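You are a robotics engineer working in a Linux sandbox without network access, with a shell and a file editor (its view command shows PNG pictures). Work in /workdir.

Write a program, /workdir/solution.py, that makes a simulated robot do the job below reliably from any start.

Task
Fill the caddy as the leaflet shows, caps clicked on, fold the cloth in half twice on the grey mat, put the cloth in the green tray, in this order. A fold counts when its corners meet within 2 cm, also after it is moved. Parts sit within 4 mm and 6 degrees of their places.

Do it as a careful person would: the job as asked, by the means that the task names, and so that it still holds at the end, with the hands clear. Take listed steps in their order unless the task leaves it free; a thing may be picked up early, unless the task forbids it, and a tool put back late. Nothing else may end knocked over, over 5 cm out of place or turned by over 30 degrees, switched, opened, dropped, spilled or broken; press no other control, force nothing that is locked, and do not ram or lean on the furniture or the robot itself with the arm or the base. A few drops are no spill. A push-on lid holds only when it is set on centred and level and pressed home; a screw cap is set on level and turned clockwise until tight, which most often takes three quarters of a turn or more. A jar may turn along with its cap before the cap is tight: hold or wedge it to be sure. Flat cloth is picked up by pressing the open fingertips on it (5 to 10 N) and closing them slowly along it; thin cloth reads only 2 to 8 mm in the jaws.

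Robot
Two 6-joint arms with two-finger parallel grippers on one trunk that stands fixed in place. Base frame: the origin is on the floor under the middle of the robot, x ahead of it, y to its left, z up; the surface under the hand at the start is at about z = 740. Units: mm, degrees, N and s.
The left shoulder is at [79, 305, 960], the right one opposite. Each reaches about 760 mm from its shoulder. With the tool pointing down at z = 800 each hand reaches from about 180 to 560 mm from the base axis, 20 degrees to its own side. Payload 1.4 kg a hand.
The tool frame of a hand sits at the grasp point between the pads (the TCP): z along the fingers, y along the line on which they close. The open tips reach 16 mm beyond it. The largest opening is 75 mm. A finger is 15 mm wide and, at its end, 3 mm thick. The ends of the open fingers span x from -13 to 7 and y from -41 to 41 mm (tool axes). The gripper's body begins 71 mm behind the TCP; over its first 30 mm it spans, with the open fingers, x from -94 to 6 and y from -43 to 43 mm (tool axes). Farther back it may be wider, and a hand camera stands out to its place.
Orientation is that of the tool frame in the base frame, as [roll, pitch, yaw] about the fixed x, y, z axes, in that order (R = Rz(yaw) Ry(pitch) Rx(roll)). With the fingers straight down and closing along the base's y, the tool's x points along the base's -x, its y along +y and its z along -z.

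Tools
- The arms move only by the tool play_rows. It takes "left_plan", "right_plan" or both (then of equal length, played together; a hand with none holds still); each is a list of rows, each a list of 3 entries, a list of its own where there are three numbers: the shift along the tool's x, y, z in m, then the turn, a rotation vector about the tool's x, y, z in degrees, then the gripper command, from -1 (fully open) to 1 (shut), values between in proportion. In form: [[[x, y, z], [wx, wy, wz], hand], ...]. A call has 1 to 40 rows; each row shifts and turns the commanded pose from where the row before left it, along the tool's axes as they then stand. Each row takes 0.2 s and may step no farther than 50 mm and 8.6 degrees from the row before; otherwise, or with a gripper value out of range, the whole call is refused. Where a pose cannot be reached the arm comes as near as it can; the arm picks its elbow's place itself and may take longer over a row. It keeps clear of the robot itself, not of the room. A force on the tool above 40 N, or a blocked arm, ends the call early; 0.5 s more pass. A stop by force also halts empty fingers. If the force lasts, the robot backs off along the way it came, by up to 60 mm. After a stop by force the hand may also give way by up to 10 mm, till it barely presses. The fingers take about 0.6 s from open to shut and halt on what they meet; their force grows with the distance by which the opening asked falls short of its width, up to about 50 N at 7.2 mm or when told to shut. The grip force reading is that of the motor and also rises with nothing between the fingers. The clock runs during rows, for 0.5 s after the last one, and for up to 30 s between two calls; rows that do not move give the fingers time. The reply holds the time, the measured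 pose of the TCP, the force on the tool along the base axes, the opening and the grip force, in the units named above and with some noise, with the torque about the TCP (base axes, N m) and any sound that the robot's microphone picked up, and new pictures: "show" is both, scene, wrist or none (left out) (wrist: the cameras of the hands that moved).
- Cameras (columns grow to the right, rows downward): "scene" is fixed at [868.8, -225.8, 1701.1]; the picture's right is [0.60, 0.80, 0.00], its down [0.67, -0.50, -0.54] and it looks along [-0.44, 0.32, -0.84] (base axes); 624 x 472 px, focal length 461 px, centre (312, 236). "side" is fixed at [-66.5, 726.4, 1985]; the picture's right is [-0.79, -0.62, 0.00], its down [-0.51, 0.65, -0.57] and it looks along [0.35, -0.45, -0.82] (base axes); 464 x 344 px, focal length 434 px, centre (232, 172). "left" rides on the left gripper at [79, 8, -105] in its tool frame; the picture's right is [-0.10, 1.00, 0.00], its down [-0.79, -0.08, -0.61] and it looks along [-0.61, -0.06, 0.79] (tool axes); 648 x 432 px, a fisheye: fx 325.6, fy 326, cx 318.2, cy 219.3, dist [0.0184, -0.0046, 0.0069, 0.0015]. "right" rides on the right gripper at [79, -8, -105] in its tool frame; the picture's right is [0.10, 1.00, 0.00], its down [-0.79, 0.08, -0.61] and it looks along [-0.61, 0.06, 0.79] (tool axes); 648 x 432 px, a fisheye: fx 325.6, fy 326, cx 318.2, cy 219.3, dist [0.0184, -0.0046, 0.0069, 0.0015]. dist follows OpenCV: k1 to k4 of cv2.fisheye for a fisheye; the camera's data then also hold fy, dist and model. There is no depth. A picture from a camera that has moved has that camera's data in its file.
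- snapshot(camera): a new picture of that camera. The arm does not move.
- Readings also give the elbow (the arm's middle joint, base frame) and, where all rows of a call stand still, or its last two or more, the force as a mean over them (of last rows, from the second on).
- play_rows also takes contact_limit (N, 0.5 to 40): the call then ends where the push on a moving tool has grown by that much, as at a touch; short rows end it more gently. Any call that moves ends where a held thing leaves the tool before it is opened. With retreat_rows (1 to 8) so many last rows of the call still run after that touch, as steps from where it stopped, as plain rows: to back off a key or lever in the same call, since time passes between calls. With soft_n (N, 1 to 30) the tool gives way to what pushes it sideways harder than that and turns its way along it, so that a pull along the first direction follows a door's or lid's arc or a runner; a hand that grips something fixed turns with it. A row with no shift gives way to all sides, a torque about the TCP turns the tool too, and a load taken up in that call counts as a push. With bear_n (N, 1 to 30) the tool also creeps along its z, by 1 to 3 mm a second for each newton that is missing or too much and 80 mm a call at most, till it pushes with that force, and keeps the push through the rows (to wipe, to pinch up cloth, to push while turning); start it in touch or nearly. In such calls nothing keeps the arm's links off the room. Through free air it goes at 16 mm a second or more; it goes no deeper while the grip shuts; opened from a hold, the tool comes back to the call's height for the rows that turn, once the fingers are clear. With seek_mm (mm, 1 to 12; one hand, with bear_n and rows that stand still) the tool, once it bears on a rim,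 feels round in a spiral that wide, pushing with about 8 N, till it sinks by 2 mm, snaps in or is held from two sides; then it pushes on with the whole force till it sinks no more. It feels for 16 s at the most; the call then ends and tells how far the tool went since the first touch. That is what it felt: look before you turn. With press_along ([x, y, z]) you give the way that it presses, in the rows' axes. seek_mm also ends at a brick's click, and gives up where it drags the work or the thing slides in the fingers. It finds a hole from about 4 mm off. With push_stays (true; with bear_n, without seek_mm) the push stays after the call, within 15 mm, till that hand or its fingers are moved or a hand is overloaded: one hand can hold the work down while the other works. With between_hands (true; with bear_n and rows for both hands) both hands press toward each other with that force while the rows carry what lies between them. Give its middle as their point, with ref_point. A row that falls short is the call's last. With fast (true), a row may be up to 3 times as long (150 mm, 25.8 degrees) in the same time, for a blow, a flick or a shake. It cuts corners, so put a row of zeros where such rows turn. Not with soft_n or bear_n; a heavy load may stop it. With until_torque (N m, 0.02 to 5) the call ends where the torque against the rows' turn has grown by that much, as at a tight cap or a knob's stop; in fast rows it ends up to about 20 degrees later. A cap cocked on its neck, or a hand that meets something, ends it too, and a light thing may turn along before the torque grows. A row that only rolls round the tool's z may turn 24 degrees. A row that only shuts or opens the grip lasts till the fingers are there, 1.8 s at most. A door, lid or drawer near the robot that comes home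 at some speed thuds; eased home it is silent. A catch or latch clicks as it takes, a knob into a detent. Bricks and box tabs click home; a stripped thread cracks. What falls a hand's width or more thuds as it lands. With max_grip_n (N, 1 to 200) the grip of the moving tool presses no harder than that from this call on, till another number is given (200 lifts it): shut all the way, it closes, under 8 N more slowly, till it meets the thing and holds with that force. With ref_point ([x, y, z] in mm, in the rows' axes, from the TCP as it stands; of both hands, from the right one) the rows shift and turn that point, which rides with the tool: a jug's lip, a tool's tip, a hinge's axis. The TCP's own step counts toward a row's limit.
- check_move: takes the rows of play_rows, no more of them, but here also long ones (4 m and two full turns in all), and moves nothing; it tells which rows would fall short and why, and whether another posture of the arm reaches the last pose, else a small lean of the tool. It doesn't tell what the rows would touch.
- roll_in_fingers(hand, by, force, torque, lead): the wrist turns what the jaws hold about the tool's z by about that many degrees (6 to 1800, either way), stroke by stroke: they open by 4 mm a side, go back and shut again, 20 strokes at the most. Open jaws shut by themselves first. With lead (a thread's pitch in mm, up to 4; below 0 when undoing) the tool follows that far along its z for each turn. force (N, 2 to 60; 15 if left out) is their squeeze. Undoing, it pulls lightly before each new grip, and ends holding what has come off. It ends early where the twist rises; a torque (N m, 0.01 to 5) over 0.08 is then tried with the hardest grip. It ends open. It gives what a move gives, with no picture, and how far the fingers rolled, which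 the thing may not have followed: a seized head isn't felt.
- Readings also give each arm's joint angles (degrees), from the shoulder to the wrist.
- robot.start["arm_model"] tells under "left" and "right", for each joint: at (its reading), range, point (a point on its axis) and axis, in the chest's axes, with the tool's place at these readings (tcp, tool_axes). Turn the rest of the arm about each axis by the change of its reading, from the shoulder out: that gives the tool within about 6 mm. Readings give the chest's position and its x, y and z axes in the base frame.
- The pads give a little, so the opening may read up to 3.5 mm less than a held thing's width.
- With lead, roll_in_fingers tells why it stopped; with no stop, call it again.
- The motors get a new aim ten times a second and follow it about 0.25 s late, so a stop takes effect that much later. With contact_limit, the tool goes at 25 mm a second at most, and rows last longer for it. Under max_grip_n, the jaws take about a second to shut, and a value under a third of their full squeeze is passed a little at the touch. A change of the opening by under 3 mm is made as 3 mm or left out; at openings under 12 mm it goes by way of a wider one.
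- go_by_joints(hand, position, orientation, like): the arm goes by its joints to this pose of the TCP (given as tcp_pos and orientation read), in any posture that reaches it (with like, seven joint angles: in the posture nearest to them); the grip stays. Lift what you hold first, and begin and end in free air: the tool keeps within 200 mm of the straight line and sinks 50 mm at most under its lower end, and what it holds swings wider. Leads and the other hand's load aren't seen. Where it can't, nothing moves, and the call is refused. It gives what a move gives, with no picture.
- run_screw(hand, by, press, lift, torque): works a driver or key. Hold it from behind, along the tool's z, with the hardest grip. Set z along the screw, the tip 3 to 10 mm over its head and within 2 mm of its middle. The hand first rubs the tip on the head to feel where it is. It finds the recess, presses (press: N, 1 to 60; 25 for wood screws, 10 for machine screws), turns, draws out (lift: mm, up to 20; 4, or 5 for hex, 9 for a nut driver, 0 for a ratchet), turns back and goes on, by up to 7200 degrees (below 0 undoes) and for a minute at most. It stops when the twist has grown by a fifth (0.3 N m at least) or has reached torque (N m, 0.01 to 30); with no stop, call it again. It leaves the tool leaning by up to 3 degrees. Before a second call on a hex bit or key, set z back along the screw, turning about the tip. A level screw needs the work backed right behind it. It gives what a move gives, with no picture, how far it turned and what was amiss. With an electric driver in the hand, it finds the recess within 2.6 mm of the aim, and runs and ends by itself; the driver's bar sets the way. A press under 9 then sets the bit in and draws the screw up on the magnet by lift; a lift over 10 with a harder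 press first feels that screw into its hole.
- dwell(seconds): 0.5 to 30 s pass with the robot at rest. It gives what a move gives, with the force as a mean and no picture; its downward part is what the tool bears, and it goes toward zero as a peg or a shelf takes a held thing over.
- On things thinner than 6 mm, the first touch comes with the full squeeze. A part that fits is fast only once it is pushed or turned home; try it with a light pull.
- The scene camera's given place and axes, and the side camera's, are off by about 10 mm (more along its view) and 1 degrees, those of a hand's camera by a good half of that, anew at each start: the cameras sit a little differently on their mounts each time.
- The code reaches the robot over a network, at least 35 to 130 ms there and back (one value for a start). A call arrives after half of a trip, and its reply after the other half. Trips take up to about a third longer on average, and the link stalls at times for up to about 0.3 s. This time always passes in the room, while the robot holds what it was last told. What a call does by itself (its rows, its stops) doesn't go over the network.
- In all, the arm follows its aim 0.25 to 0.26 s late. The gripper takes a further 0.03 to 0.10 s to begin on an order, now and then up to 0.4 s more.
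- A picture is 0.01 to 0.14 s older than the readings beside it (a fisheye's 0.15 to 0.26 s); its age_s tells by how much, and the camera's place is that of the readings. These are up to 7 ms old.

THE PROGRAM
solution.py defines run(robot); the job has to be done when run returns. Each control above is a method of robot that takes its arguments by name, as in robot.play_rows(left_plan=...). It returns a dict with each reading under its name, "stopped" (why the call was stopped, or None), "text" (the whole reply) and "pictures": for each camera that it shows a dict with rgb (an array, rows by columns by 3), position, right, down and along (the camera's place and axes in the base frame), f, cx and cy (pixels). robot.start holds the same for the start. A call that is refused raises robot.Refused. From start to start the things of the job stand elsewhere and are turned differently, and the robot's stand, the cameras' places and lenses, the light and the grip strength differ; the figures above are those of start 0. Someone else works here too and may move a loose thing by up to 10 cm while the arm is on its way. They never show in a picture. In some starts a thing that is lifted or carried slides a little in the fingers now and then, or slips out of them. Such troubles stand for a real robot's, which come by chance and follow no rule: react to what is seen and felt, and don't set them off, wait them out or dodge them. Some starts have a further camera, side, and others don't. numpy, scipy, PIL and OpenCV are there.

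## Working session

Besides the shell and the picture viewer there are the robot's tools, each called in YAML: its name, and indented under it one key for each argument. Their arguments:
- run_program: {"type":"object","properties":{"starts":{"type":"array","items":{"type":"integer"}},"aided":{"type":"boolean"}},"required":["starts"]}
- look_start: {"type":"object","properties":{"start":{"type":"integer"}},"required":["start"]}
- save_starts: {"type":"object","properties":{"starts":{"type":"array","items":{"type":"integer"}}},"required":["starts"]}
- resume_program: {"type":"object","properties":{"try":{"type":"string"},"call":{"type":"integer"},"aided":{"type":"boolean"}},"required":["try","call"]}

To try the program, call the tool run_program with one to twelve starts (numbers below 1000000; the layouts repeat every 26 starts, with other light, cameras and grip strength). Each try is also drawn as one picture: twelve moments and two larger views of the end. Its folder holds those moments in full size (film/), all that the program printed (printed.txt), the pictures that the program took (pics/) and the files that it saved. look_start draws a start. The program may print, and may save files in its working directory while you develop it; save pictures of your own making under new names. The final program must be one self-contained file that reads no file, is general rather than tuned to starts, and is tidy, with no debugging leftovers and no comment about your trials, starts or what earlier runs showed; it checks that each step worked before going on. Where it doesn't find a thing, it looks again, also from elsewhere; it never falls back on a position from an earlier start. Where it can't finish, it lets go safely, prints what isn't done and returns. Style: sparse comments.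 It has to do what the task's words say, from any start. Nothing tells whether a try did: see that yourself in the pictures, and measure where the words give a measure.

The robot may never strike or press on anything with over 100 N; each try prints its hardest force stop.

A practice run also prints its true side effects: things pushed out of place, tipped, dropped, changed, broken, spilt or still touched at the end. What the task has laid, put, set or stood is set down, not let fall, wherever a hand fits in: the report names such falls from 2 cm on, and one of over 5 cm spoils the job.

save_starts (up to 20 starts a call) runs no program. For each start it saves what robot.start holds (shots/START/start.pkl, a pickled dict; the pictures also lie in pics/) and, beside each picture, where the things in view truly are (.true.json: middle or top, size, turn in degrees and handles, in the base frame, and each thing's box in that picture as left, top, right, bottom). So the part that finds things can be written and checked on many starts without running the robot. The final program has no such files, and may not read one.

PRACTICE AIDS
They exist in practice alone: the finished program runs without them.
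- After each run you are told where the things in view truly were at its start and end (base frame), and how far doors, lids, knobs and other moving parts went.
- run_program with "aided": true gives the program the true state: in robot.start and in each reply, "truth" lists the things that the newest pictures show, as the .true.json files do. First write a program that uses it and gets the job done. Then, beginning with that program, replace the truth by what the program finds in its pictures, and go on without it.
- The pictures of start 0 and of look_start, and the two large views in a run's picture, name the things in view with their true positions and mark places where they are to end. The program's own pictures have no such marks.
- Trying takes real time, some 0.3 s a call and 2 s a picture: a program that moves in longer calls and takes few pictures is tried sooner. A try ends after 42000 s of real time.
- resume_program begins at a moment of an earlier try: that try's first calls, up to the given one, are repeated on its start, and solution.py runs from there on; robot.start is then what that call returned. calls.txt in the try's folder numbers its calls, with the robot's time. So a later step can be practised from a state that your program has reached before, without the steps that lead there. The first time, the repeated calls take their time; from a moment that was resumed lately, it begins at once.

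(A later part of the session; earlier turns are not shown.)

```bash
cd /workdir && cat src/a_kin.py src/b_shapes.py src/c_arm.py
```

```text
from contextlib import contextmanager, suppress
from functools import cached_property
from itertools import combinations, product

import cv2
import numpy as np
from scipy import ndimage, sparse
from scipy.spatial.transform import Rotation

UP = np.array([0., 0., 1.])
SHOULDER = {'left': np.array([60., 300., 960.]), 'right': np.array([60., -300., 960.])}
FLANGE_TO_TOOL = np.array([[0., 0., 1.], [0., 1., 0.], [-1., 0., 0.]])
TCP_IN_FLANGE = np.array([166.3, 0., -44.])
Q_LOW = np.array([-148., -88., 2., -88., -88., -118.])
Q_HIGH = np.array([148., 118., 175., 88., 88., 118.])


def unit(v):
    v = np.asarray(v, float)
    return v / np.maximum(np.linalg.norm(v, axis=-1, keepdims=True), 1e-12)


def norm(v):
    return np.linalg.norm(v, axis=-1)


def wrap(a, period=360.):
    return (a + period / 2) % period - period / 2


def heading(deg):
    return np.array([np.cos(np.radians(deg)), np.sin(np.radians(deg)), 0.])


def bearing(v):
    return float(np.degrees(np.arctan2(v[1], v[0])))


def rot(axis, deg):
    a = np.radians(deg)
    i, j = (axis + 1) % 3, (axis + 2) % 3
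    R = np.zeros(np.shape(a) + (3, 3))
    R[..., axis, axis] = 1
    R[..., i, i] = R[..., j, j] = np.cos(a)
    R[..., j, i] = np.sin(a)
    R[..., i, j] = -np.sin(a)
    return R


def turn(v):
    return Rotation.from_rotvec(v, degrees=True).as_matrix()


def turn_of(R):
    return Rotation.from_matrix(R).as_rotvec(degrees=True)


def aim(azimuth, pitch=0., lean=0.):
    """Tool axes: fingers down, swung forward by pitch and sideways by lean, facing azimuth."""
    return rot(2, azimuth) @ rot(0, lean) @ rot(1, -pitch) @ np.diag([-1., 1., -1.])


def chain(side, q):
    """Origins and axes of the six links, and the tool's pose."""
    q = np.asarray(q, float)
    R1 = rot(2, q[..., 0])
    R2 = R1 @ rot(1, q[..., 1])
    R3 = R2 @ rot(1, q[..., 2] - 90)
    R4 = R3 @ rot(1, q[..., 3])
    R5 = R4 @ rot(2, q[..., 4])
    R6 = R5 @ rot(0, q[..., 5])
    p2 = SHOULDER[side] + 20 * R1[..., 0]
    p3 = p2 + 264 * R2[..., 2]
    p4 = p3 + R3 @ np.array([245., 0., 60.])
    p5 = p4 + 74 * R4[..., 0]
    origins = [SHOULDER[side] + 0 * p2, p2, p3, p4, p5, p5]
    return origins, [R1, R2, R3, R4, R5, R6], p5 + R6 @ TCP_IN_FLANGE, R6 @ FLANGE_TO_TOOL


def forward(side, q):
    return chain(side, q)[2:]


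def inverse(side, p, R):
    """Joint angles for a tool pose; NaN where the arm is too short."""
    R6 = R @ FLANGE_TO_TOOL.T
    w = p - R6 @ TCP_IN_FLANGE - SHOULDER[side]
    q1 = np.degrees(np.arctan2(w[..., 1], w[..., 0]))
    M = rot(2, -q1) @ R6
    q5 = np.degrees(np.arcsin(np.clip(M[..., 1, 0], -1, 1)))
    s = np.arctan2(-M[..., 2, 0], M[..., 0, 0])
    q6 = np.degrees(np.arctan2(-M[..., 1, 2], M[..., 1, 1]))
    r = np.hypot(w[..., 0], w[..., 1]) - 20 - 74 * np.cos(s)
    z = w[..., 2] + 74 * np.sin(s)
    d, fore = np.hypot(r, z), np.hypot(245, 60)
    with np.errstate(invalid='ignore'):
        q2 = np.degrees(np.arctan2(r, z) - np.arccos((264 ** 2 + d * d - fore ** 2) / (2 * 264 * d)))
        q3 = 180 - np.degrees(np.arccos((264 ** 2 + fore ** 2 - d * d) / (2 * 264 * fore)) - np.arctan2(60, 245))
    return np.stack([q1, q2, q3, wrap(np.degrees(s) + 90 - q2 - q3), q5, q6], -1)


def slack(q):
    """Degrees left to the nearest joint limit (the stretched elbow counts as one)."""
    room = np.minimum(q - Q_LOW - [0, 0, 20, 0, 0, 0], Q_HIGH - q).min(-1)
    return np.where(np.isnan(room), -99., room)


def joints_of(reply, side):
    a = reply[side + '_joint angles']
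    s = -1 if side == 'left' else 1
    return np.array([s * a[0], a[1], a[3], a[4], -s * (a[5] - 90), s * a[6]])


def pose_of(reply, side):
    R = Rotation.from_euler('xyz', reply[side + '_orientation'], degrees=True).as_matrix()
    return np.array(reply[side + '_tcp_pos'], float), R
TABLE = 740.
MAT, MAT_HALF = 742., 190.
MOUNT = {'left': (np.array([79.08, 8.75, -105.33]), rot(2, 95.58) @ rot(0, -37.76)),
         'right': (np.array([79.07, -6.61, -105.26]), rot(2, 84.4) @ rot(0, -37.74))}
FINGER = np.array([[7, 16], [-5.5, 16], [-62, -38], [-88, -49], [-88, -70], [7, -70.]])


class Pose:
    """A rigid placement, or an array of them."""

    def __init__(self, p=(0., 0., 0.), R=np.eye(3)):
        self.p, self.R = np.array(p, float), np.array(R, float)

    def __mul__(self, other):
        return Pose(self.p + (self.R @ other.p[..., None])[..., 0], self.R @ other.R)

    def __getitem__(self, index):
        shape = np.broadcast_shapes(self.p.shape[:-1], self.R.shape[:-2])
        return Pose(np.broadcast_to(self.p, shape + (3,))[index], np.broadcast_to(self.R, shape + (3, 3))[index])

    def __iter__(self):
        return (self[k] for k in range(len(self[...].p)))

    def inv(self):
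        back = np.swapaxes(self.R, -1, -2)
        return Pose(-(back @ self.p[..., None])[..., 0], back)

    def carry(self, points):
        return points @ np.swapaxes(self.R, -1, -2) + self.p[..., None, :]

    def shifted(self, v):
        return Pose(self.p + v, self.R)

    def toward(self, other, t):
        t = np.asarray(t, float)[..., None]
        return Pose(self.p + t * (other.p - self.p), self.R @ turn(t * turn_of(self.R.T @ other.R)))


def flat(x, y, z, yaw=0.):
    return Pose([x, y, z], rot(2, yaw))


class Solid:
    """A box, or a cylinder about z, given by its half sizes; a pad rounds it off all round."""

    def __init__(self, pose, half, round_=False, pad=0.):
        self.pose, self.half, self.round, self.pad = pose, np.array(half, float), round_, pad

    def at(self, pose):
        return Solid(pose * self.pose, self.half, self.round, self.pad)

    def bottom(self):
        x, y, z = np.abs(self.pose.R[2]) * self.half
        return self.pose.p[2] - z - (np.hypot(x, y) if self.round else x + y)

    def distance(self, points):
        d = np.abs((points - self.pose.p) @ self.pose.R)
        if self.round:
            a, b = np.hypot(d[..., 0], d[..., 1]) - self.half[0], d[..., 2] - self.half[2]
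            return np.hypot(np.maximum(a, 0), np.maximum(b, 0)) + np.minimum(np.maximum(a, b), 0)
        d -= self.half
        return norm(np.maximum(d, 0)) + np.minimum(d.max(-1), 0)


def box(x0, x1, y0, y1, z0, z1):
    low, high = np.array([x0, y0, z0], float), np.array([x1, y1, z1], float)
    return Solid(Pose((low + high) / 2), (high - low) / 2)


def rod(z0, z1, radius):
    return Solid(Pose([0, 0, (z0 + z1) / 2]), [radius, radius, (z1 - z0) / 2], True)


def gap(solids, balls, cap=30.):
    """Least distance, up to cap, from balls (..., n, 4: centre and radius) to solids."""
    points = balls.reshape(-1, 4)
    least, (x, y, z, radius) = np.full(len(points), cap), np.ascontiguousarray(points.T)
    for solid in solids:
        reach, near = np.abs(solid.pose.R) @ solid.half + solid.pad + cap, np.arange(len(points))
        for axis, values in ((2, z), (0, x), (1, y)):
            near = near[np.abs(values[near] - solid.pose.p[axis]) < reach[axis] + radius[near]]
        least[near] = np.minimum(least[near], solid.distance(points[near, :3]) - solid.pad - radius[near])
    return least.reshape(balls.shape[:-1]).min(-1)


def along(corners, step, closed=True):
    """Points at most step apart along a polygon."""
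    corners = np.asarray(corners, float)
    ends = np.roll(corners, -1, 0) if closed else corners[1:]
    return np.concatenate([np.linspace(a, b, int(norm(b - a) / step) + 1, endpoint=False) for a, b in zip(corners, ends)])


def finger_points(opening, sign, step):
    rim = along(FINGER, step)
    plate = np.r_[rim, [[0, 0], [-8, -12], [-8, -30], [-25, -30], [-8, -50], [-35, -50], [-60, -55]]]
    thick = np.interp(plate[:, 1], [-57, -5, 16], [27, 6, 2.8])
    return np.concatenate([np.c_[plate[:, 0], sign * (opening / 2 + t), plate[:, 1]] for t in (0 * thick, thick)])


def hand_balls(side, opening):
    fingers = np.concatenate([finger_points(opening, sign, 9) for sign in (-1, 1)])
    body = [[x, y, -86, 17] for x in (-80, -56, -32, -8) for y in (-30, 0, 30)]
    camera = [[*(MOUNT[side][0] - [x, 0, 0]), r] for x, r in ((0, 18), (25, 10), (45, 10), (65, 10))]
    return np.r_[np.c_[fingers, np.zeros(len(fingers))], body, camera, [[-44, 0, -125, 44]]]


def carry_balls(pose, balls):
    centres = pose.carry(balls[:, :3])
    return np.concatenate([centres, np.broadcast_to(balls[:, 3:], centres.shape[:-1] + (1,))], -1)
FLEX = np.array([0., .035, .065, .13, .35, 0.])
BACKLASH = .11
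STICTION = np.array([.24, .25, .2, .15, .15, .15])
STIFFNESS = np.radians([80e3, 80e3, 80e3, 10e3, 10e3, 10e3])
LINK_MASS = [0., 1.47, .98, .47, .4, .8]
OPEN = 75.


class Stuck(Exception):
    """A step that did not work."""


class Lost(Stuck):
    """A thing that is nowhere to be seen."""


class Halted(Stuck):
    """A move that ended early."""


class Slipped(Halted):
    """A thing that has left the fingers."""


def joint_axes(frames):
    return [frame[..., k] for frame, k in zip(frames, (2, 1, 1, 1, 2, 0))]


def droop(side, q):
    """Degrees by which the links hang off their motors under their own weight."""
    origins, frames, _, _ = chain(side, q)
    centres = [origins[0], (origins[1] + origins[2]) / 2, (origins[2] + origins[3]) / 2 + 20 * frames[2][..., 2],
               (origins[3] + origins[4]) / 2, origins[4] + 20 * frames[4][..., 0], origins[4] + frames[5] @ [80., 0., -10.]]
    torque = np.stack([sum(np.sum(np.cross(centres[k] - origins[j], -.00981 * LINK_MASS[k] * UP) * axis, -1)
                           for k in range(j, 6)) for j, axis in enumerate(joint_axes(frames))], -1)
    return FLEX * torque + BACKLASH * np.tanh(torque / .05)


class Arm:
    """One arm. Its joint angles are those of the motors; its poses are true ones, as far as it is calibrated."""

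    def __init__(self, side, reply):
        self.side = side
        self.offsets = np.zeros(6)
        self.mount = Pose(*MOUNT[side])
        self.base = Pose()
        self.lens = Lens(reply['pictures'][side])
        self.lead = np.zeros(6)
        self.grip = -1.
        self.held = self.hold = self.grasp = None
        self.read(reply)
        self.order = self.q.copy()

    def read(self, reply):
        self.q = inverse(self.side, *pose_of(reply, self.side))
        if not np.all(np.abs(self.q - joints_of(reply, self.side)) < 3):
            self.q = joints_of(reply, self.side)
        self.q[0] -= BACKLASH * self.lead[0]
        self.opening = reply[self.side + '_grip_width']
        self.force = np.array(reply.get(self.side + '_mean force', reply[self.side + '_ft_force']), float)

    def tool(self, q=None):
        q = self.q if q is None else q
        return self.base * Pose(*forward(self.side, q + self.offsets + droop(self.side, q)))

    def joints(self, tool):
        local = (self.base.inv() * tool)[...]
        q = inverse(self.side, local.p, local.R) - self.offsets
        return q - droop(self.side, q - droop(self.side, q))

    def balls(self, q, opening, load=None):
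        """Balls that cover the arm from the elbow on, and what it holds."""
        origins, frames, _, _ = chain(self.side, q + self.offsets)
        fore = [origins[2] + frames[2] @ [x, 0., z] for x, z in ((0, 0), (60, 55), (120, 60), (180, 60), (245, 60))]
        centres = self.base.carry(np.stack(fore + [origins[4], origins[4] + 35 * frames[4][..., 2]], -2))
        radii = np.broadcast_to(np.array([48., 38, 36, 36, 44, 44, 40])[:, None], centres.shape[:-1] + (1,))
        hand = hand_balls(self.side, opening)
        hand = hand if load is None else np.r_[hand, load]
        return np.concatenate([carry_balls(self.tool(q), hand), np.concatenate([centres, radii], -1)], -2)

    def load(self):
        return carry_balls(self.hold, self.held.shape.balls) if self.held else None

    def solids(self):
        """The arm as an obstacle for the other one."""
        balls, half = self.balls(self.q, self.opening)[-8:], self.opening / 2
        balls = np.r_[balls, [[*(balls[1, :3] + SHOULDER[self.side]) / 2, 70]]]
        hand = [box(-97, 9, -47, 47, -103, -69), box(0, 97, -26, 26, -123, -87)]
        hand += [box(x, 7, -half - thick, half + thick, z - 18, z) for x, thick, z in ((-24, 5, 16), (-43, 12, -2), (-62, 19, -20), (-88, 27, -38), (-88, 27, -52))]
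        return [Solid(Pose(centre), [0, 0, 0], pad=r) for *centre, r in balls] + [solid.at(self.tool()) for solid in hand]

    def levers(self, point, q=None):
        """Millimetres that a point of the tool moves for a degree of each joint."""
        q = self.q if q is None else q
        return ((self.tool(q + .01 * np.eye(6)) * Pose(point)).p - (self.tool(q) * Pose(point)).p).T / .01

    def line(self, goal, step=25., start=None):
        start = start or self.tool()
        n = int(max(norm(goal.p - start.p) / step, norm(turn_of(start.R.T @ goal.R)) / 5)) + 1
        return self.joints(start.toward(goal, np.arange(1, n + 1) / n))

    def sweep(self, vias, step=30.):
        """A path through joint space, in steps that rows can take."""
        path, start = [], self.q
        for via in vias:
            poses = self.tool(np.linspace(start, via, 25))
            shift = norm(np.diff(poses.p, axis=0)).max()
            swing = norm(turn_of(np.swapaxes(poses.R[:-1], 1, 2) @ poses.R[1:])).max()
            ticks = np.linspace(0, 1, int(24 * max(shift / step, swing / 6)) + 2)
            path += list(start + np.outer(np.r_[ticks[1] / 2, ticks[1:-1], 1 - ticks[1] / 3, 1], via - start))
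            start = via

    def orders(self, path):
        """Motor orders for a path: each joint is led by as much as friction keeps it back."""
        orders, last = [], self.q
        for q in path:
            moved = np.abs(q - last) > .02
            self.lead = np.where(moved, np.sign(q - last), self.lead)
            last = np.where(moved, q, last)
            orders.append(last + STICTION * self.lead)
        return np.array(orders)

    def steps(self, orders):
        poses = Pose(*forward(self.side, np.r_[[self.order], orders]))
        steps = poses[:-1].inv() * poses[1:]
        return steps.p, turn_of(steps.R)

    def rows(self, orders, grips):
        return [[(p / 1000).tolist(), w.tolist(), float(g)] for p, w, g in zip(*self.steps(orders), grips)]
```

```bash
cd /workdir && cat src/d_view.py src/g_motion.py src/h_survey.py
```

```text
class Lens:
    """A hand's fisheye camera."""

    def __init__(self, picture):
        self.K = np.array([picture['f'], picture['fy'], picture['cx'], picture['cy']], float)
        self.dist = np.r_[np.array(picture['dist'], float)[::-1], 1.]
        self.size = picture['rgb'].shape[:2]
        self.cast = np.ones(3, np.float32)

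    def pixels(self, X):
        r = np.maximum(np.hypot(X[..., 0], X[..., 1]), 1e-9)
        angle = np.minimum(np.arctan2(r, X[..., 2]), 1.6)
        return self.K[2:] + self.K[:2] * X[..., :2] * (angle * np.polyval(self.dist, angle ** 2) / r)[..., None]

    def rays(self, uv):
        xy = (uv - self.K[2:]) / self.K[:2]
        angle = bent = np.maximum(norm(xy), 1e-9)
        for _ in range(6):
            angle = bent / np.polyval(self.dist, angle ** 2)
        return np.concatenate([xy * (np.sin(angle) / bent)[..., None], np.cos(angle)[..., None]], -1)


def sample(image, uv):
    flat_ = uv.reshape(-1, 2).astype(np.float32)
    padded = np.r_[flat_, np.zeros((-len(flat_) % 512 + 512, 2), np.float32)].reshape(-1, 512, 2)
    values = cv2.remap(image, padded, None, cv2.INTER_LINEAR)
    return values.reshape((-1,) + image.shape[2:])[:len(flat_)].reshape(uv.shape[:-1] + image.shape[2:])


class View:
    """A picture from a hand's camera, with the arm's state when it was taken."""

    def __init__(self, arm, rgb):
        self.arm, self.lens, self.rgb = arm, arm.lens, rgb
        self.q, self.opening = arm.q.copy(), arm.opening
        self.update()

    def update(self):
        self.tool = self.arm.tool(self.q)
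        self.pose = self.tool * self.arm.mount

    def pixels(self, points):
        return self.lens.pixels((points - self.pose.p) @ self.pose.R)

    def ground(self, uv, z):
        ray = self.lens.rays(np.asarray(uv, float)) @ self.pose.R.T
        return self.pose.p + ray * ((z - self.pose.p[2]) / np.minimum(ray[..., 2:], -1e-3))

    @cached_property
    def clear(self):
        """The pixels that the hand leaves free."""
        covered = np.zeros(self.lens.size, np.uint8)
        body = np.concatenate([along([[x, -60, -68], [x, 60, -68]], 10) for x in (10, -94)])
        for part in [finger_points(self.opening, sign, 4) for sign in (-1, 1)] + [body]:
            uv = self.lens.pixels(self.arm.mount.inv().carry(part))
            cv2.fillConvexPoly(covered, cv2.convexHull(np.round(uv).astype(np.int32)), 1)
        v, u = np.indices(covered.shape)
        covered[(np.hypot(u - self.lens.K[2], v - self.lens.K[3]) > 350) | (v > 395)] = 1
        return 1 - cv2.dilate(covered, np.ones((9, 9), np.uint8), borderValue=1)

    def sees(self, points):
        return sample(self.clear, self.pixels(points)) > 0

    def white(self):
        """The colour of the brightest part of the table in view."""
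        grid = np.stack(np.meshgrid(np.arange(0, self.lens.size[1], 4), np.arange(0, self.lens.size[0], 4)), -1)
        spots = self.ground(grid, TABLE)
        values = self.rgb[::4, ::4][(self.clear[::4, ::4] > 0) & (norm(spots - self.pose.p) < 900)].astype(np.float32)
        if len(values) < 100:
            return 180 * self.lens.cast
        level = (values / self.lens.cast).min(1)
        return np.median(values[level >= np.percentile(level, 85)], 0)

    @cached_property
    def colour(self):
        """The picture scaled so that the table is about 1, 1, 1."""
        level = np.clip((self.white() / self.lens.cast).max(), 110, 255)
        return (self.rgb / (self.lens.cast * level)).astype(np.float32)

    @cached_property
    def dullness(self):
        """Low on all that is dark or coloured."""
        return cv2.GaussianBlur(self.colour ** 1.5, (0, 0), .6).min(2)

    def edges(self, outline, reach):
        """Looks for each point of an outline (point, tangent, way to the brighter side) across the edge."""
        points = outline[:, 0]
        uv = self.pixels(points)
        tangent = unit(self.pixels(points + .1 * outline[:, 1]) - uv)
        normal = tangent[:, ::-1] * [1, -1]
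        normal *= np.sign(np.sum(normal * (self.pixels(points + .1 * outline[:, 2]) - uv), 1))[:, None]
        steps = np.arange(-reach - 1.5, reach + 1.6, .5)
        lines = uv[:, None] + steps[:, None] * normal[:, None]
        profile = sum(sample(self.dullness, lines + k * tangent[:, None]) for k in (-1, 0, 1)) / 3
        free = sample(self.clear, lines)
        slope = (profile[:, 4:] - profile[:, :-4]) * free[:, 4:] * free[:, :-4]
        rows = np.arange(len(uv))
        peaks = (slope[:, 1:-1] >= slope[:, 2:]) & (slope[:, 1:-1] > slope[:, :-2])
        best = 1 + (peaks * slope[:, 1:-1] / (1 + (steps[3:-3] / reach) ** 2)).argmax(1)
        before, top, after = (slope[rows, best + k] for k in (-1, 0, 1))
        offset = steps[best + 2] + .5 * np.clip((after - before) / np.maximum(4 * top - 2 * before - 2 * after, 1e-6), -.5, .5)
        return uv + offset[:, None] * normal, normal, top * peaks[rows, best - 1] / (profile[rows, best + 4] + .3)


def rim(corners, step, bright=1.):
    """Outline of a level, anticlockwise polygon; brighter outside, or inside."""
    corners = np.asarray(corners, float)
    parts = []
    for a, b in zip(corners, np.roll(corners, -1, 0)):
        n = max(int(norm(b - a) / step), 1)
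        points = a + (b - a) * ((np.arange(n) + .5) / n)[:, None]
        parts.append(np.stack(np.broadcast_arrays(points, unit(b - a), bright * np.cross(unit(b - a), UP)), 1))
    return np.concatenate(parts)


def rectangle(x0, x1, y0, y1, z):
    return np.array([[x0, y0, z], [x1, y0, z], [x1, y1, z], [x0, y1, z]], float)


def circle(x, y, z, radius, n=24):
    return [x, y, z] + radius * rot(2, np.arange(n) * 360 / n)[..., 0]


def placed(outline, pose):
    return outline @ pose.R.T + np.array([pose.p, [0, 0, 0], [0, 0, 0]])


class Map:
    """A grid over the table, for pictures as from straight above."""

    def __init__(self, x0, x1, y0, y1, step):
        self.step, self.corner = step, np.array([x0, y0], float)
        self.xy = np.stack(np.meshgrid(np.arange(x0, x1, step), np.arange(y0, y1, step), indexing='ij'), -1).astype(float)

    def spots(self, z):
        return np.dstack([self.xy, np.full(self.xy.shape[:2], z)])

    def layers(self, views, z):
        """Each view's colours at that height; NaN where it sees nothing."""
        layers = []
        for view in views:
            uv = view.pixels(self.spots(z))
            layers.append(np.where(sample(view.clear, uv)[..., None] > 0, sample(view.colour, uv), np.nan))
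        return np.array(layers)

    def search(self, terms, yaws):
        """Best place and yaw of a pattern: terms pair an evidence map with a weight function of x and y."""
        best = np.full(self.xy.shape[:2], -np.inf, np.float32), np.zeros(self.xy.shape[:2])
        for yaw in yaws:
            score = 0
            for evidence, radius, weight in terms:
                ticks = np.arange(-int(radius / self.step), int(radius / self.step) + 1) * self.step
                x, y = np.moveaxis(np.stack(np.meshgrid(ticks, ticks, indexing='ij'), -1) @ rot(2, yaw)[:2, :2], -1, 0)
                score = score + cv2.filter2D(np.float32(evidence), -1, np.float32(weight(x, y)), borderType=cv2.BORDER_CONSTANT)
            best[1][score > best[0]] = yaw
            np.maximum(best[0], score, out=best[0])
        return best

    def peaks(self, scores, yaws, count, apart):
        scores, found = scores.copy(), []
        for _ in range(count):
            i = np.unravel_index(scores.argmax(), scores.shape)
            found.append((float(scores[i]), *self.xy[i], yaws[i]))
            scores[norm(self.xy - self.xy[i]) < apart] = -np.inf
        return found


def share(region):
    return region / max(region.sum(), 1)


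def consensus(values, quantile=.5, least=1):
    """A quantile over the views that see each spot; 0 where too few do."""
    count = np.sum(~np.isnan(values), 0)
    index = np.maximum(count - 1, 0) * quantile
    ordered = np.sort(values, 0)
    middle = sum(np.take_along_axis(ordered, f(index).astype(int)[None], 0)[0] for f in (np.floor, np.ceil)) / 2
    return np.where(count >= least, middle, 0)
PARK = {'left': np.array([10., -28., 98., 85., 0., 0.]), 'right': np.array([-25., -28., 98., 85., 0., 0.])}
EFFORT = np.array([1.5, 1.5, 1., .7, .7, .4])
ROBOT = [box(-100, 170, -430, 430, 785, 860), rod(860, 1800, 50)] + [rod(-100, 40, 62).at(Pose(p)) for p in SHOULDER.values()]


def jaw(width):
    return float(np.clip(1 - 2 * width / OPEN, -1, 1))


def resample(values, times):
    return np.stack([np.interp(times, np.arange(len(values)), column) for column in np.transpose(values)], -1)


class Motion:
    """Moves the arms among the obstacles."""

    def __init__(self, robot):
        self.robot = robot
        self.left, self.right = self.arms = [Arm(side, robot.start) for side in ('left', 'right')]
        self.fixtures, self.things = [], []
        self.chance = np.random.default_rng(1)
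        self.snaps = 0

    def other(self, arm):
        return self.right if arm is self.left else self.left

    def scenery(self, skip=()):
        return [solid for thing in self.things if thing not in skip and all(thing is not arm.held for arm in self.arms)
                for solid in thing.solids()]

    def obstacles(self, arm, skip=()):
        return self.fixtures + [solid.at(arm.base) for solid in ROBOT] + self.scenery(skip)

    def play(self, orders, grips=None, **options):
        """Sends each arm its motor orders, cut into rows that the robot accepts."""
        if not all(np.isfinite(o).all() for o in orders.values()):
            raise Stuck('a pose is out of reach')
        sizes = [np.maximum(norm(shift) / 42, norm(swing) / 7.5) for shift, swing in (arm.steps(o) for arm, o in orders.items())]
        times = np.concatenate([k + np.arange(1, n + 1) / n for k, n in enumerate(np.max(sizes, 0).astype(int) + 1)])
        rows = {arm: resample(np.c_[np.r_[[arm.order], o], np.r_[arm.grip, [arm.grip] * len(o) if grips is None else grips]], times)
                for arm, o in orders.items()}
        for part in np.array_split(np.arange(len(times)), (len(times) + 39) // 40):
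            plans = {arm.side + '_plan': arm.rows(r[part, :6], r[part, 6]) for arm, r in rows.items()}
            try:
                reply = self.robot.play_rows(**plans, **options)
            except self.robot.Refused as refusal:
                raise Stuck(str(refusal))
            self.snaps += any(line.startswith('heard') and ('snap' in line or 'click' in line) for line in reply['text'].splitlines())
            for arm, r in rows.items():
                arm.order, arm.grip = r[part[-1], :6], r[part[-1], 6]
                arm.read(reply)
            if reply['stopped'] or 'fell short' in reply['text'] or 'out of reach' in reply['text']:
                for arm in rows:
                    arm.order = arm.q.copy()
                raise (Slipped if 'held thing' in reply['text'] else Halted)(reply['stopped'] or 'a pose was out of reach')
        return reply

    def follow(self, paths, free=True):
        """Takes the arms along paths of joint angles; in free air, what they miss corrects the next orders."""
        self.play({arm: arm.orders(path) for arm, path in paths.items()})
        for arm, path in paths.items():
            if free:
                arm.order = arm.order + .4 * np.clip(arm.q - path[-1], -1.5, 1.5)

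    def glide(self, arm, goal, step=20., free=True):
        path = arm.line(goal, step)
        if slack(path).min() < -1:
            raise Stuck('a straight move is out of reach')
        self.follow({arm: path}, free)

    def nudge(self, arm, shift, point=(0., 0., 0.), rows=1, free=True):
        """Shifts a point of the tool a little, by the three strong joints, which move more finely than the wrist."""
        change = np.linalg.solve(arm.levers(point)[:, :3], shift)
        moved = np.r_[np.abs(change) > .025, [False] * 3]
        path = arm.q + np.outer(np.arange(1, rows + 1) / rows, np.r_[change, 0, 0, 0] * moved)
        self.play({arm: np.where(moved, arm.orders(path), arm.order)})
        if free:
            arm.order = arm.order + .5 * moved * np.clip(arm.q - path[-1], -1, 1)

    def settle(self, arm, target, point=(0., 0., 0.), within=.7, tries=4):
        for _ in range(tries):
            miss = target - (arm.tool() * Pose(point)).p
            if norm(miss * [1, 1, .5]) < within:
                break
            self.nudge(arm, miss, point, int(norm(miss) / 10) + 1)

    def grip(self, arms, width, rows=3, **options):
        return self.play({arm: [arm.order] * rows for arm in arms}, [jaw(width)] * rows, **options)

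    def bearing_on(self, arm, force, point):
        """Motor orders with which a point of the tool pushes with a force on what it touches."""
        give = np.degrees(force @ arm.levers(point)) / STIFFNESS
        arm.lead = np.sign(give)
        return arm.q + give + STICTION * np.tanh(give / .3)

    def look(self, arm):
        reply = self.play({arm: [arm.order]}, show='wrist')
        return View(arm, reply['pictures'][arm.side]['rgb'])

    def route(self, arm, goal, margin=25.):
        """Joint angles to pass on a free way to the goal."""
        solids, load = self.obstacles(arm) + self.other(arm).solids(), arm.load()
        ends = np.array([arm.q, goal])
        tools = arm.tool(ends)
        near = gap(solids, arm.balls(ends, arm.opening, load), margin)

        def clear(q):
            way = norm(arm.tool(q).p[:, None] - tools.p)
            need = np.minimum((near + .2 * way).min(1), margin) - 2
            return (gap(solids, arm.balls(q, arm.opening, load), margin) >= need) & (slack(q) >= min(0, slack(ends).min()))

        nodes = [ends - [0, lift, 0, 0, 0, 0] for lift in (5, 10, 17, 25, 35)]
        nodes += [arm.joints(tools.shifted(way * d)) for d in (30, 70, 130) for way in (UP, -tools.R[..., 2], UP - tools.R[..., 2])]
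        nodes += [np.c_[ends[:, 0], [PARK[arm.side][1:]] * 2]]
        nodes += [ends - [0, 12, 0, 0, 0, 0] + self.chance.normal(0, 12, (2, 6)) / EFFORT for _ in range(20)]
        nodes = np.concatenate(nodes)
        nodes = nodes[slack(nodes) > 0]
        nodes = np.r_[ends, nodes[clear(nodes)]]
        cost, passed = norm((nodes[:, None] - nodes) * EFFORT) + 4, set()
        while True:
            length, before = sparse.csgraph.dijkstra(cost, False, 1, True)
            if np.isinf(length[0]):
                raise Stuck('there is no free way for the arm')
            way = [0]
            while way[-1] != 1:
                way.append(before[way[-1]])
            for a, b in zip(way, way[1:]):
                if (a, b) not in passed and not clear(np.linspace(nodes[a], nodes[b], int(cost[a, b] / 1.5) + 2)).all():
                    cost[a, b] = cost[b, a] = 0
                    break
                passed.add((a, b))
            else:
                return nodes[way[1:]]

    def travel(self, arm, goal):
        if np.abs(goal - arm.q).max() > 1:
            self.follow({arm: arm.sweep(self.route(arm, goal))})

    def park(self, arm):
        self.travel(arm, PARK[arm.side])
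def spot_cloth(picture):
    """Rough place of the cloth in a picture of a fixed camera."""
    red, green, blue = np.moveaxis(picture['rgb'].astype(float), -1, 0)
    count, _, stats, centres = cv2.connectedComponentsWithStats(np.uint8((blue > 1.5 * red) & (blue > 1.1 * green) & (blue > 50)))
    if count < 2 or stats[1:, 4].max() < (picture['f'] / 15) ** 2:
        return None
    u, v = (centres[1 + stats[1:, 4].argmax()] - [picture['cx'], picture['cy']]) / picture['f']
    ray = np.array(picture['along']) + u * np.array(picture['right']) + v * np.array(picture['down'])
    return picture['position'] + ray * (MAT - picture['position'][2]) / ray[2]


class Survey(Motion):
    """Calibrates the arms and keeps track of what is on the table."""

    def outlooks(self, arm, centre, count, scatter=140.):
        """Joint angles, unlike one another, at which the hand's camera looks down on a part of the table."""
        draw = lambda low, high: self.chance.uniform(low, high, 8000)
        tools = Pose(np.c_[draw(260, 620), centre[1] + draw(-260, 260), draw(925, 1060)], aim(draw(-70, 70), draw(-20, 45), draw(-25, 25)))
        q, eye, ray = arm.joints(tools), (tools * arm.mount).p, tools.R @ unit([-.45, 0, .9])
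        miss = norm((eye + ray * ((TABLE - eye[:, 2:]) / ray[:, 2:]) - centre)[:, :2])
        good = np.nonzero((slack(q) > 6) & (ray[:, 2] < -.4) & (q[:, 1] > -25))[0]
        good = good[np.argsort(miss[good])][:600]
        good = good[gap(self.obstacles(arm) + self.other(arm).solids(), arm.balls(q[good], OPEN, arm.load())) > 25]
        q = q[good[:max(np.sum(miss[good] < scatter), 3 * count)]]
        picked = [0]
        while len(picked) < min(count, len(q)):
            picked.append(int(norm((q[:, None] - q[picked]) * [1.5, 1, 1, 1, 1.5, .7]).min(1).argmax()))
        return list(q[picked]) if len(q) else []

    def tour(self, arm, centre, count, scatter=140.):
        self.park(self.other(arm))
        stops, views = self.outlooks(arm, centre, count, scatter), []
        while stops:
            self.travel(arm, stops.pop(int(np.argmin([norm(q - arm.q) for q in stops]))))
            views.append(self.look(arm))
        return views

    def calibrate(self):
        self.fixtures = [box(170, 2000, -2000, 2000, 0, 875)]
        self.park(self.right)
        self.park(self.left)
        cameras = [name for name in ('scene', 'side') if name in self.robot.start['pictures']]
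        spots = (spot_cloth(self.robot.snapshot(camera=name)['pictures'][name]) for name in cameras * 2)
        middle = next((spot for spot in spots if spot is not None), None)
        if middle is None:
            raise Stuck('the cloth was not found')
        self.fixtures += [box(765, 2000, -2000, 2000, 0, 2000), box(-2000, 2000, middle[1] + 640, 2000, 0, 2000)]
        self.mat, self.views, self.landmarks = None, {}, []
        for arm, side in ((self.left, 230), (self.right, -120)):
            for attempt in range(3):
                self.views[arm] = self.tour(arm, middle + [40, side, 0], 18 + 4 * attempt, 160)
                calibration = Calibration(arm, self.views[arm])
                try:
                    self.mat = calibration.solve(self.mat)
                    break
                except Stuck:
                    calibration.undo()
            else:
                raise Stuck(f'the {arm.side} camera could not be calibrated')
            self.landmarks += list(calibration.landmarks())

    def on_mat(self, x, y, z=0.):
        return self.mat.carry(np.array([[x, y, z]], float))[0]

    def locate(self, thing, views):
        """Searches the views for a thing; tells whether it was found."""
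        x, y, _ = self.mat.p
        grid = Map(x - 300, x + 400, y - 560, y + 60, 4) if thing.shape is TRAY else Map(x - 290, x + 310, y - 150, y + 590, 2)
        contents = [other for other in self.things if thing in (other.base, other.base and other.base.base)]
        best, others = (None, .55), self.scenery([thing] + contents)
        for guess in guesses(thing, views, grid, [marker.colour for marker in self.markers if marker.base]):
            middle = (guess * Pose(thing.shape.middle)).p
            near = sorted((view for view in views if view.sees(middle[None])[0]), key=lambda view: norm(view.pose.p - middle))
            riders = [solid.at(guess * thing.pose.inv()) for other in contents for solid in other.solids()]
            found = fit(thing.shape, guess, near[:6], [10, 10, 3, 1, 1, 10], others=others + riders, about=middle)
            if found[1] > best[1] and gap(others, carry_balls(found[0], thing.shape.balls)) > -6:
                best = found
        if best[0]:
            self.shift(thing, best[0])
            thing.base = None
        return best[0] is not None

    def shift(self, thing, pose):
        """Moves a thing, with all that sits in it."""
        for other in self.things:
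            if other.base is thing:
                self.shift(other, pose * thing.pose.inv() * other.pose)
        thing.pose = pose

    def furnish(self):
        self.mat = self.mat * flat(0, 0, 0, -90 * round(bearing(self.mat.R[:, 0]) / 90))
        self.caddy, self.tray = Thing('caddy', CADDY), Thing('tray', TRAY, 'green')
        self.bottle, self.eraser = Thing('bottle', BOTTLE, 'orange'), Thing('eraser', ERASER, 'yellow')
        self.markers = [Thing(ink + ' marker', MARKER, ink) for ink in INKS]
        self.caps = [Thing(ink + ' cap', CAP, ink) for ink in INKS]
        self.things = [self.caddy, self.tray, self.bottle, self.eraser] + self.markers + self.caps
        points = np.array(self.landmarks)
        points = points[(points[:, 2] > TABLE + 20) & (self.mat.inv().carry(points)[:, 0] > MAT_HALF)]
        self.fixtures = [box(-2000, 2000, -2000, 2000, 0, TABLE), box(-2000, 2000, 760, 2000, -800, 1300).at(self.mat)] + boards(points, self.chance)
        for thing in self.things:
            self.locate(thing, self.views[self.right if thing is self.tray else self.left])
        for marker in self.markers:
            if marker.pose:
                level = flat(*marker.pose.p[:2], TABLE, bearing(marker.pose.R[:, 2]))
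                self.fixtures += [box(start, end, -24, 24, 0, 10).at(level) for start, end in RACK_BARS]
```

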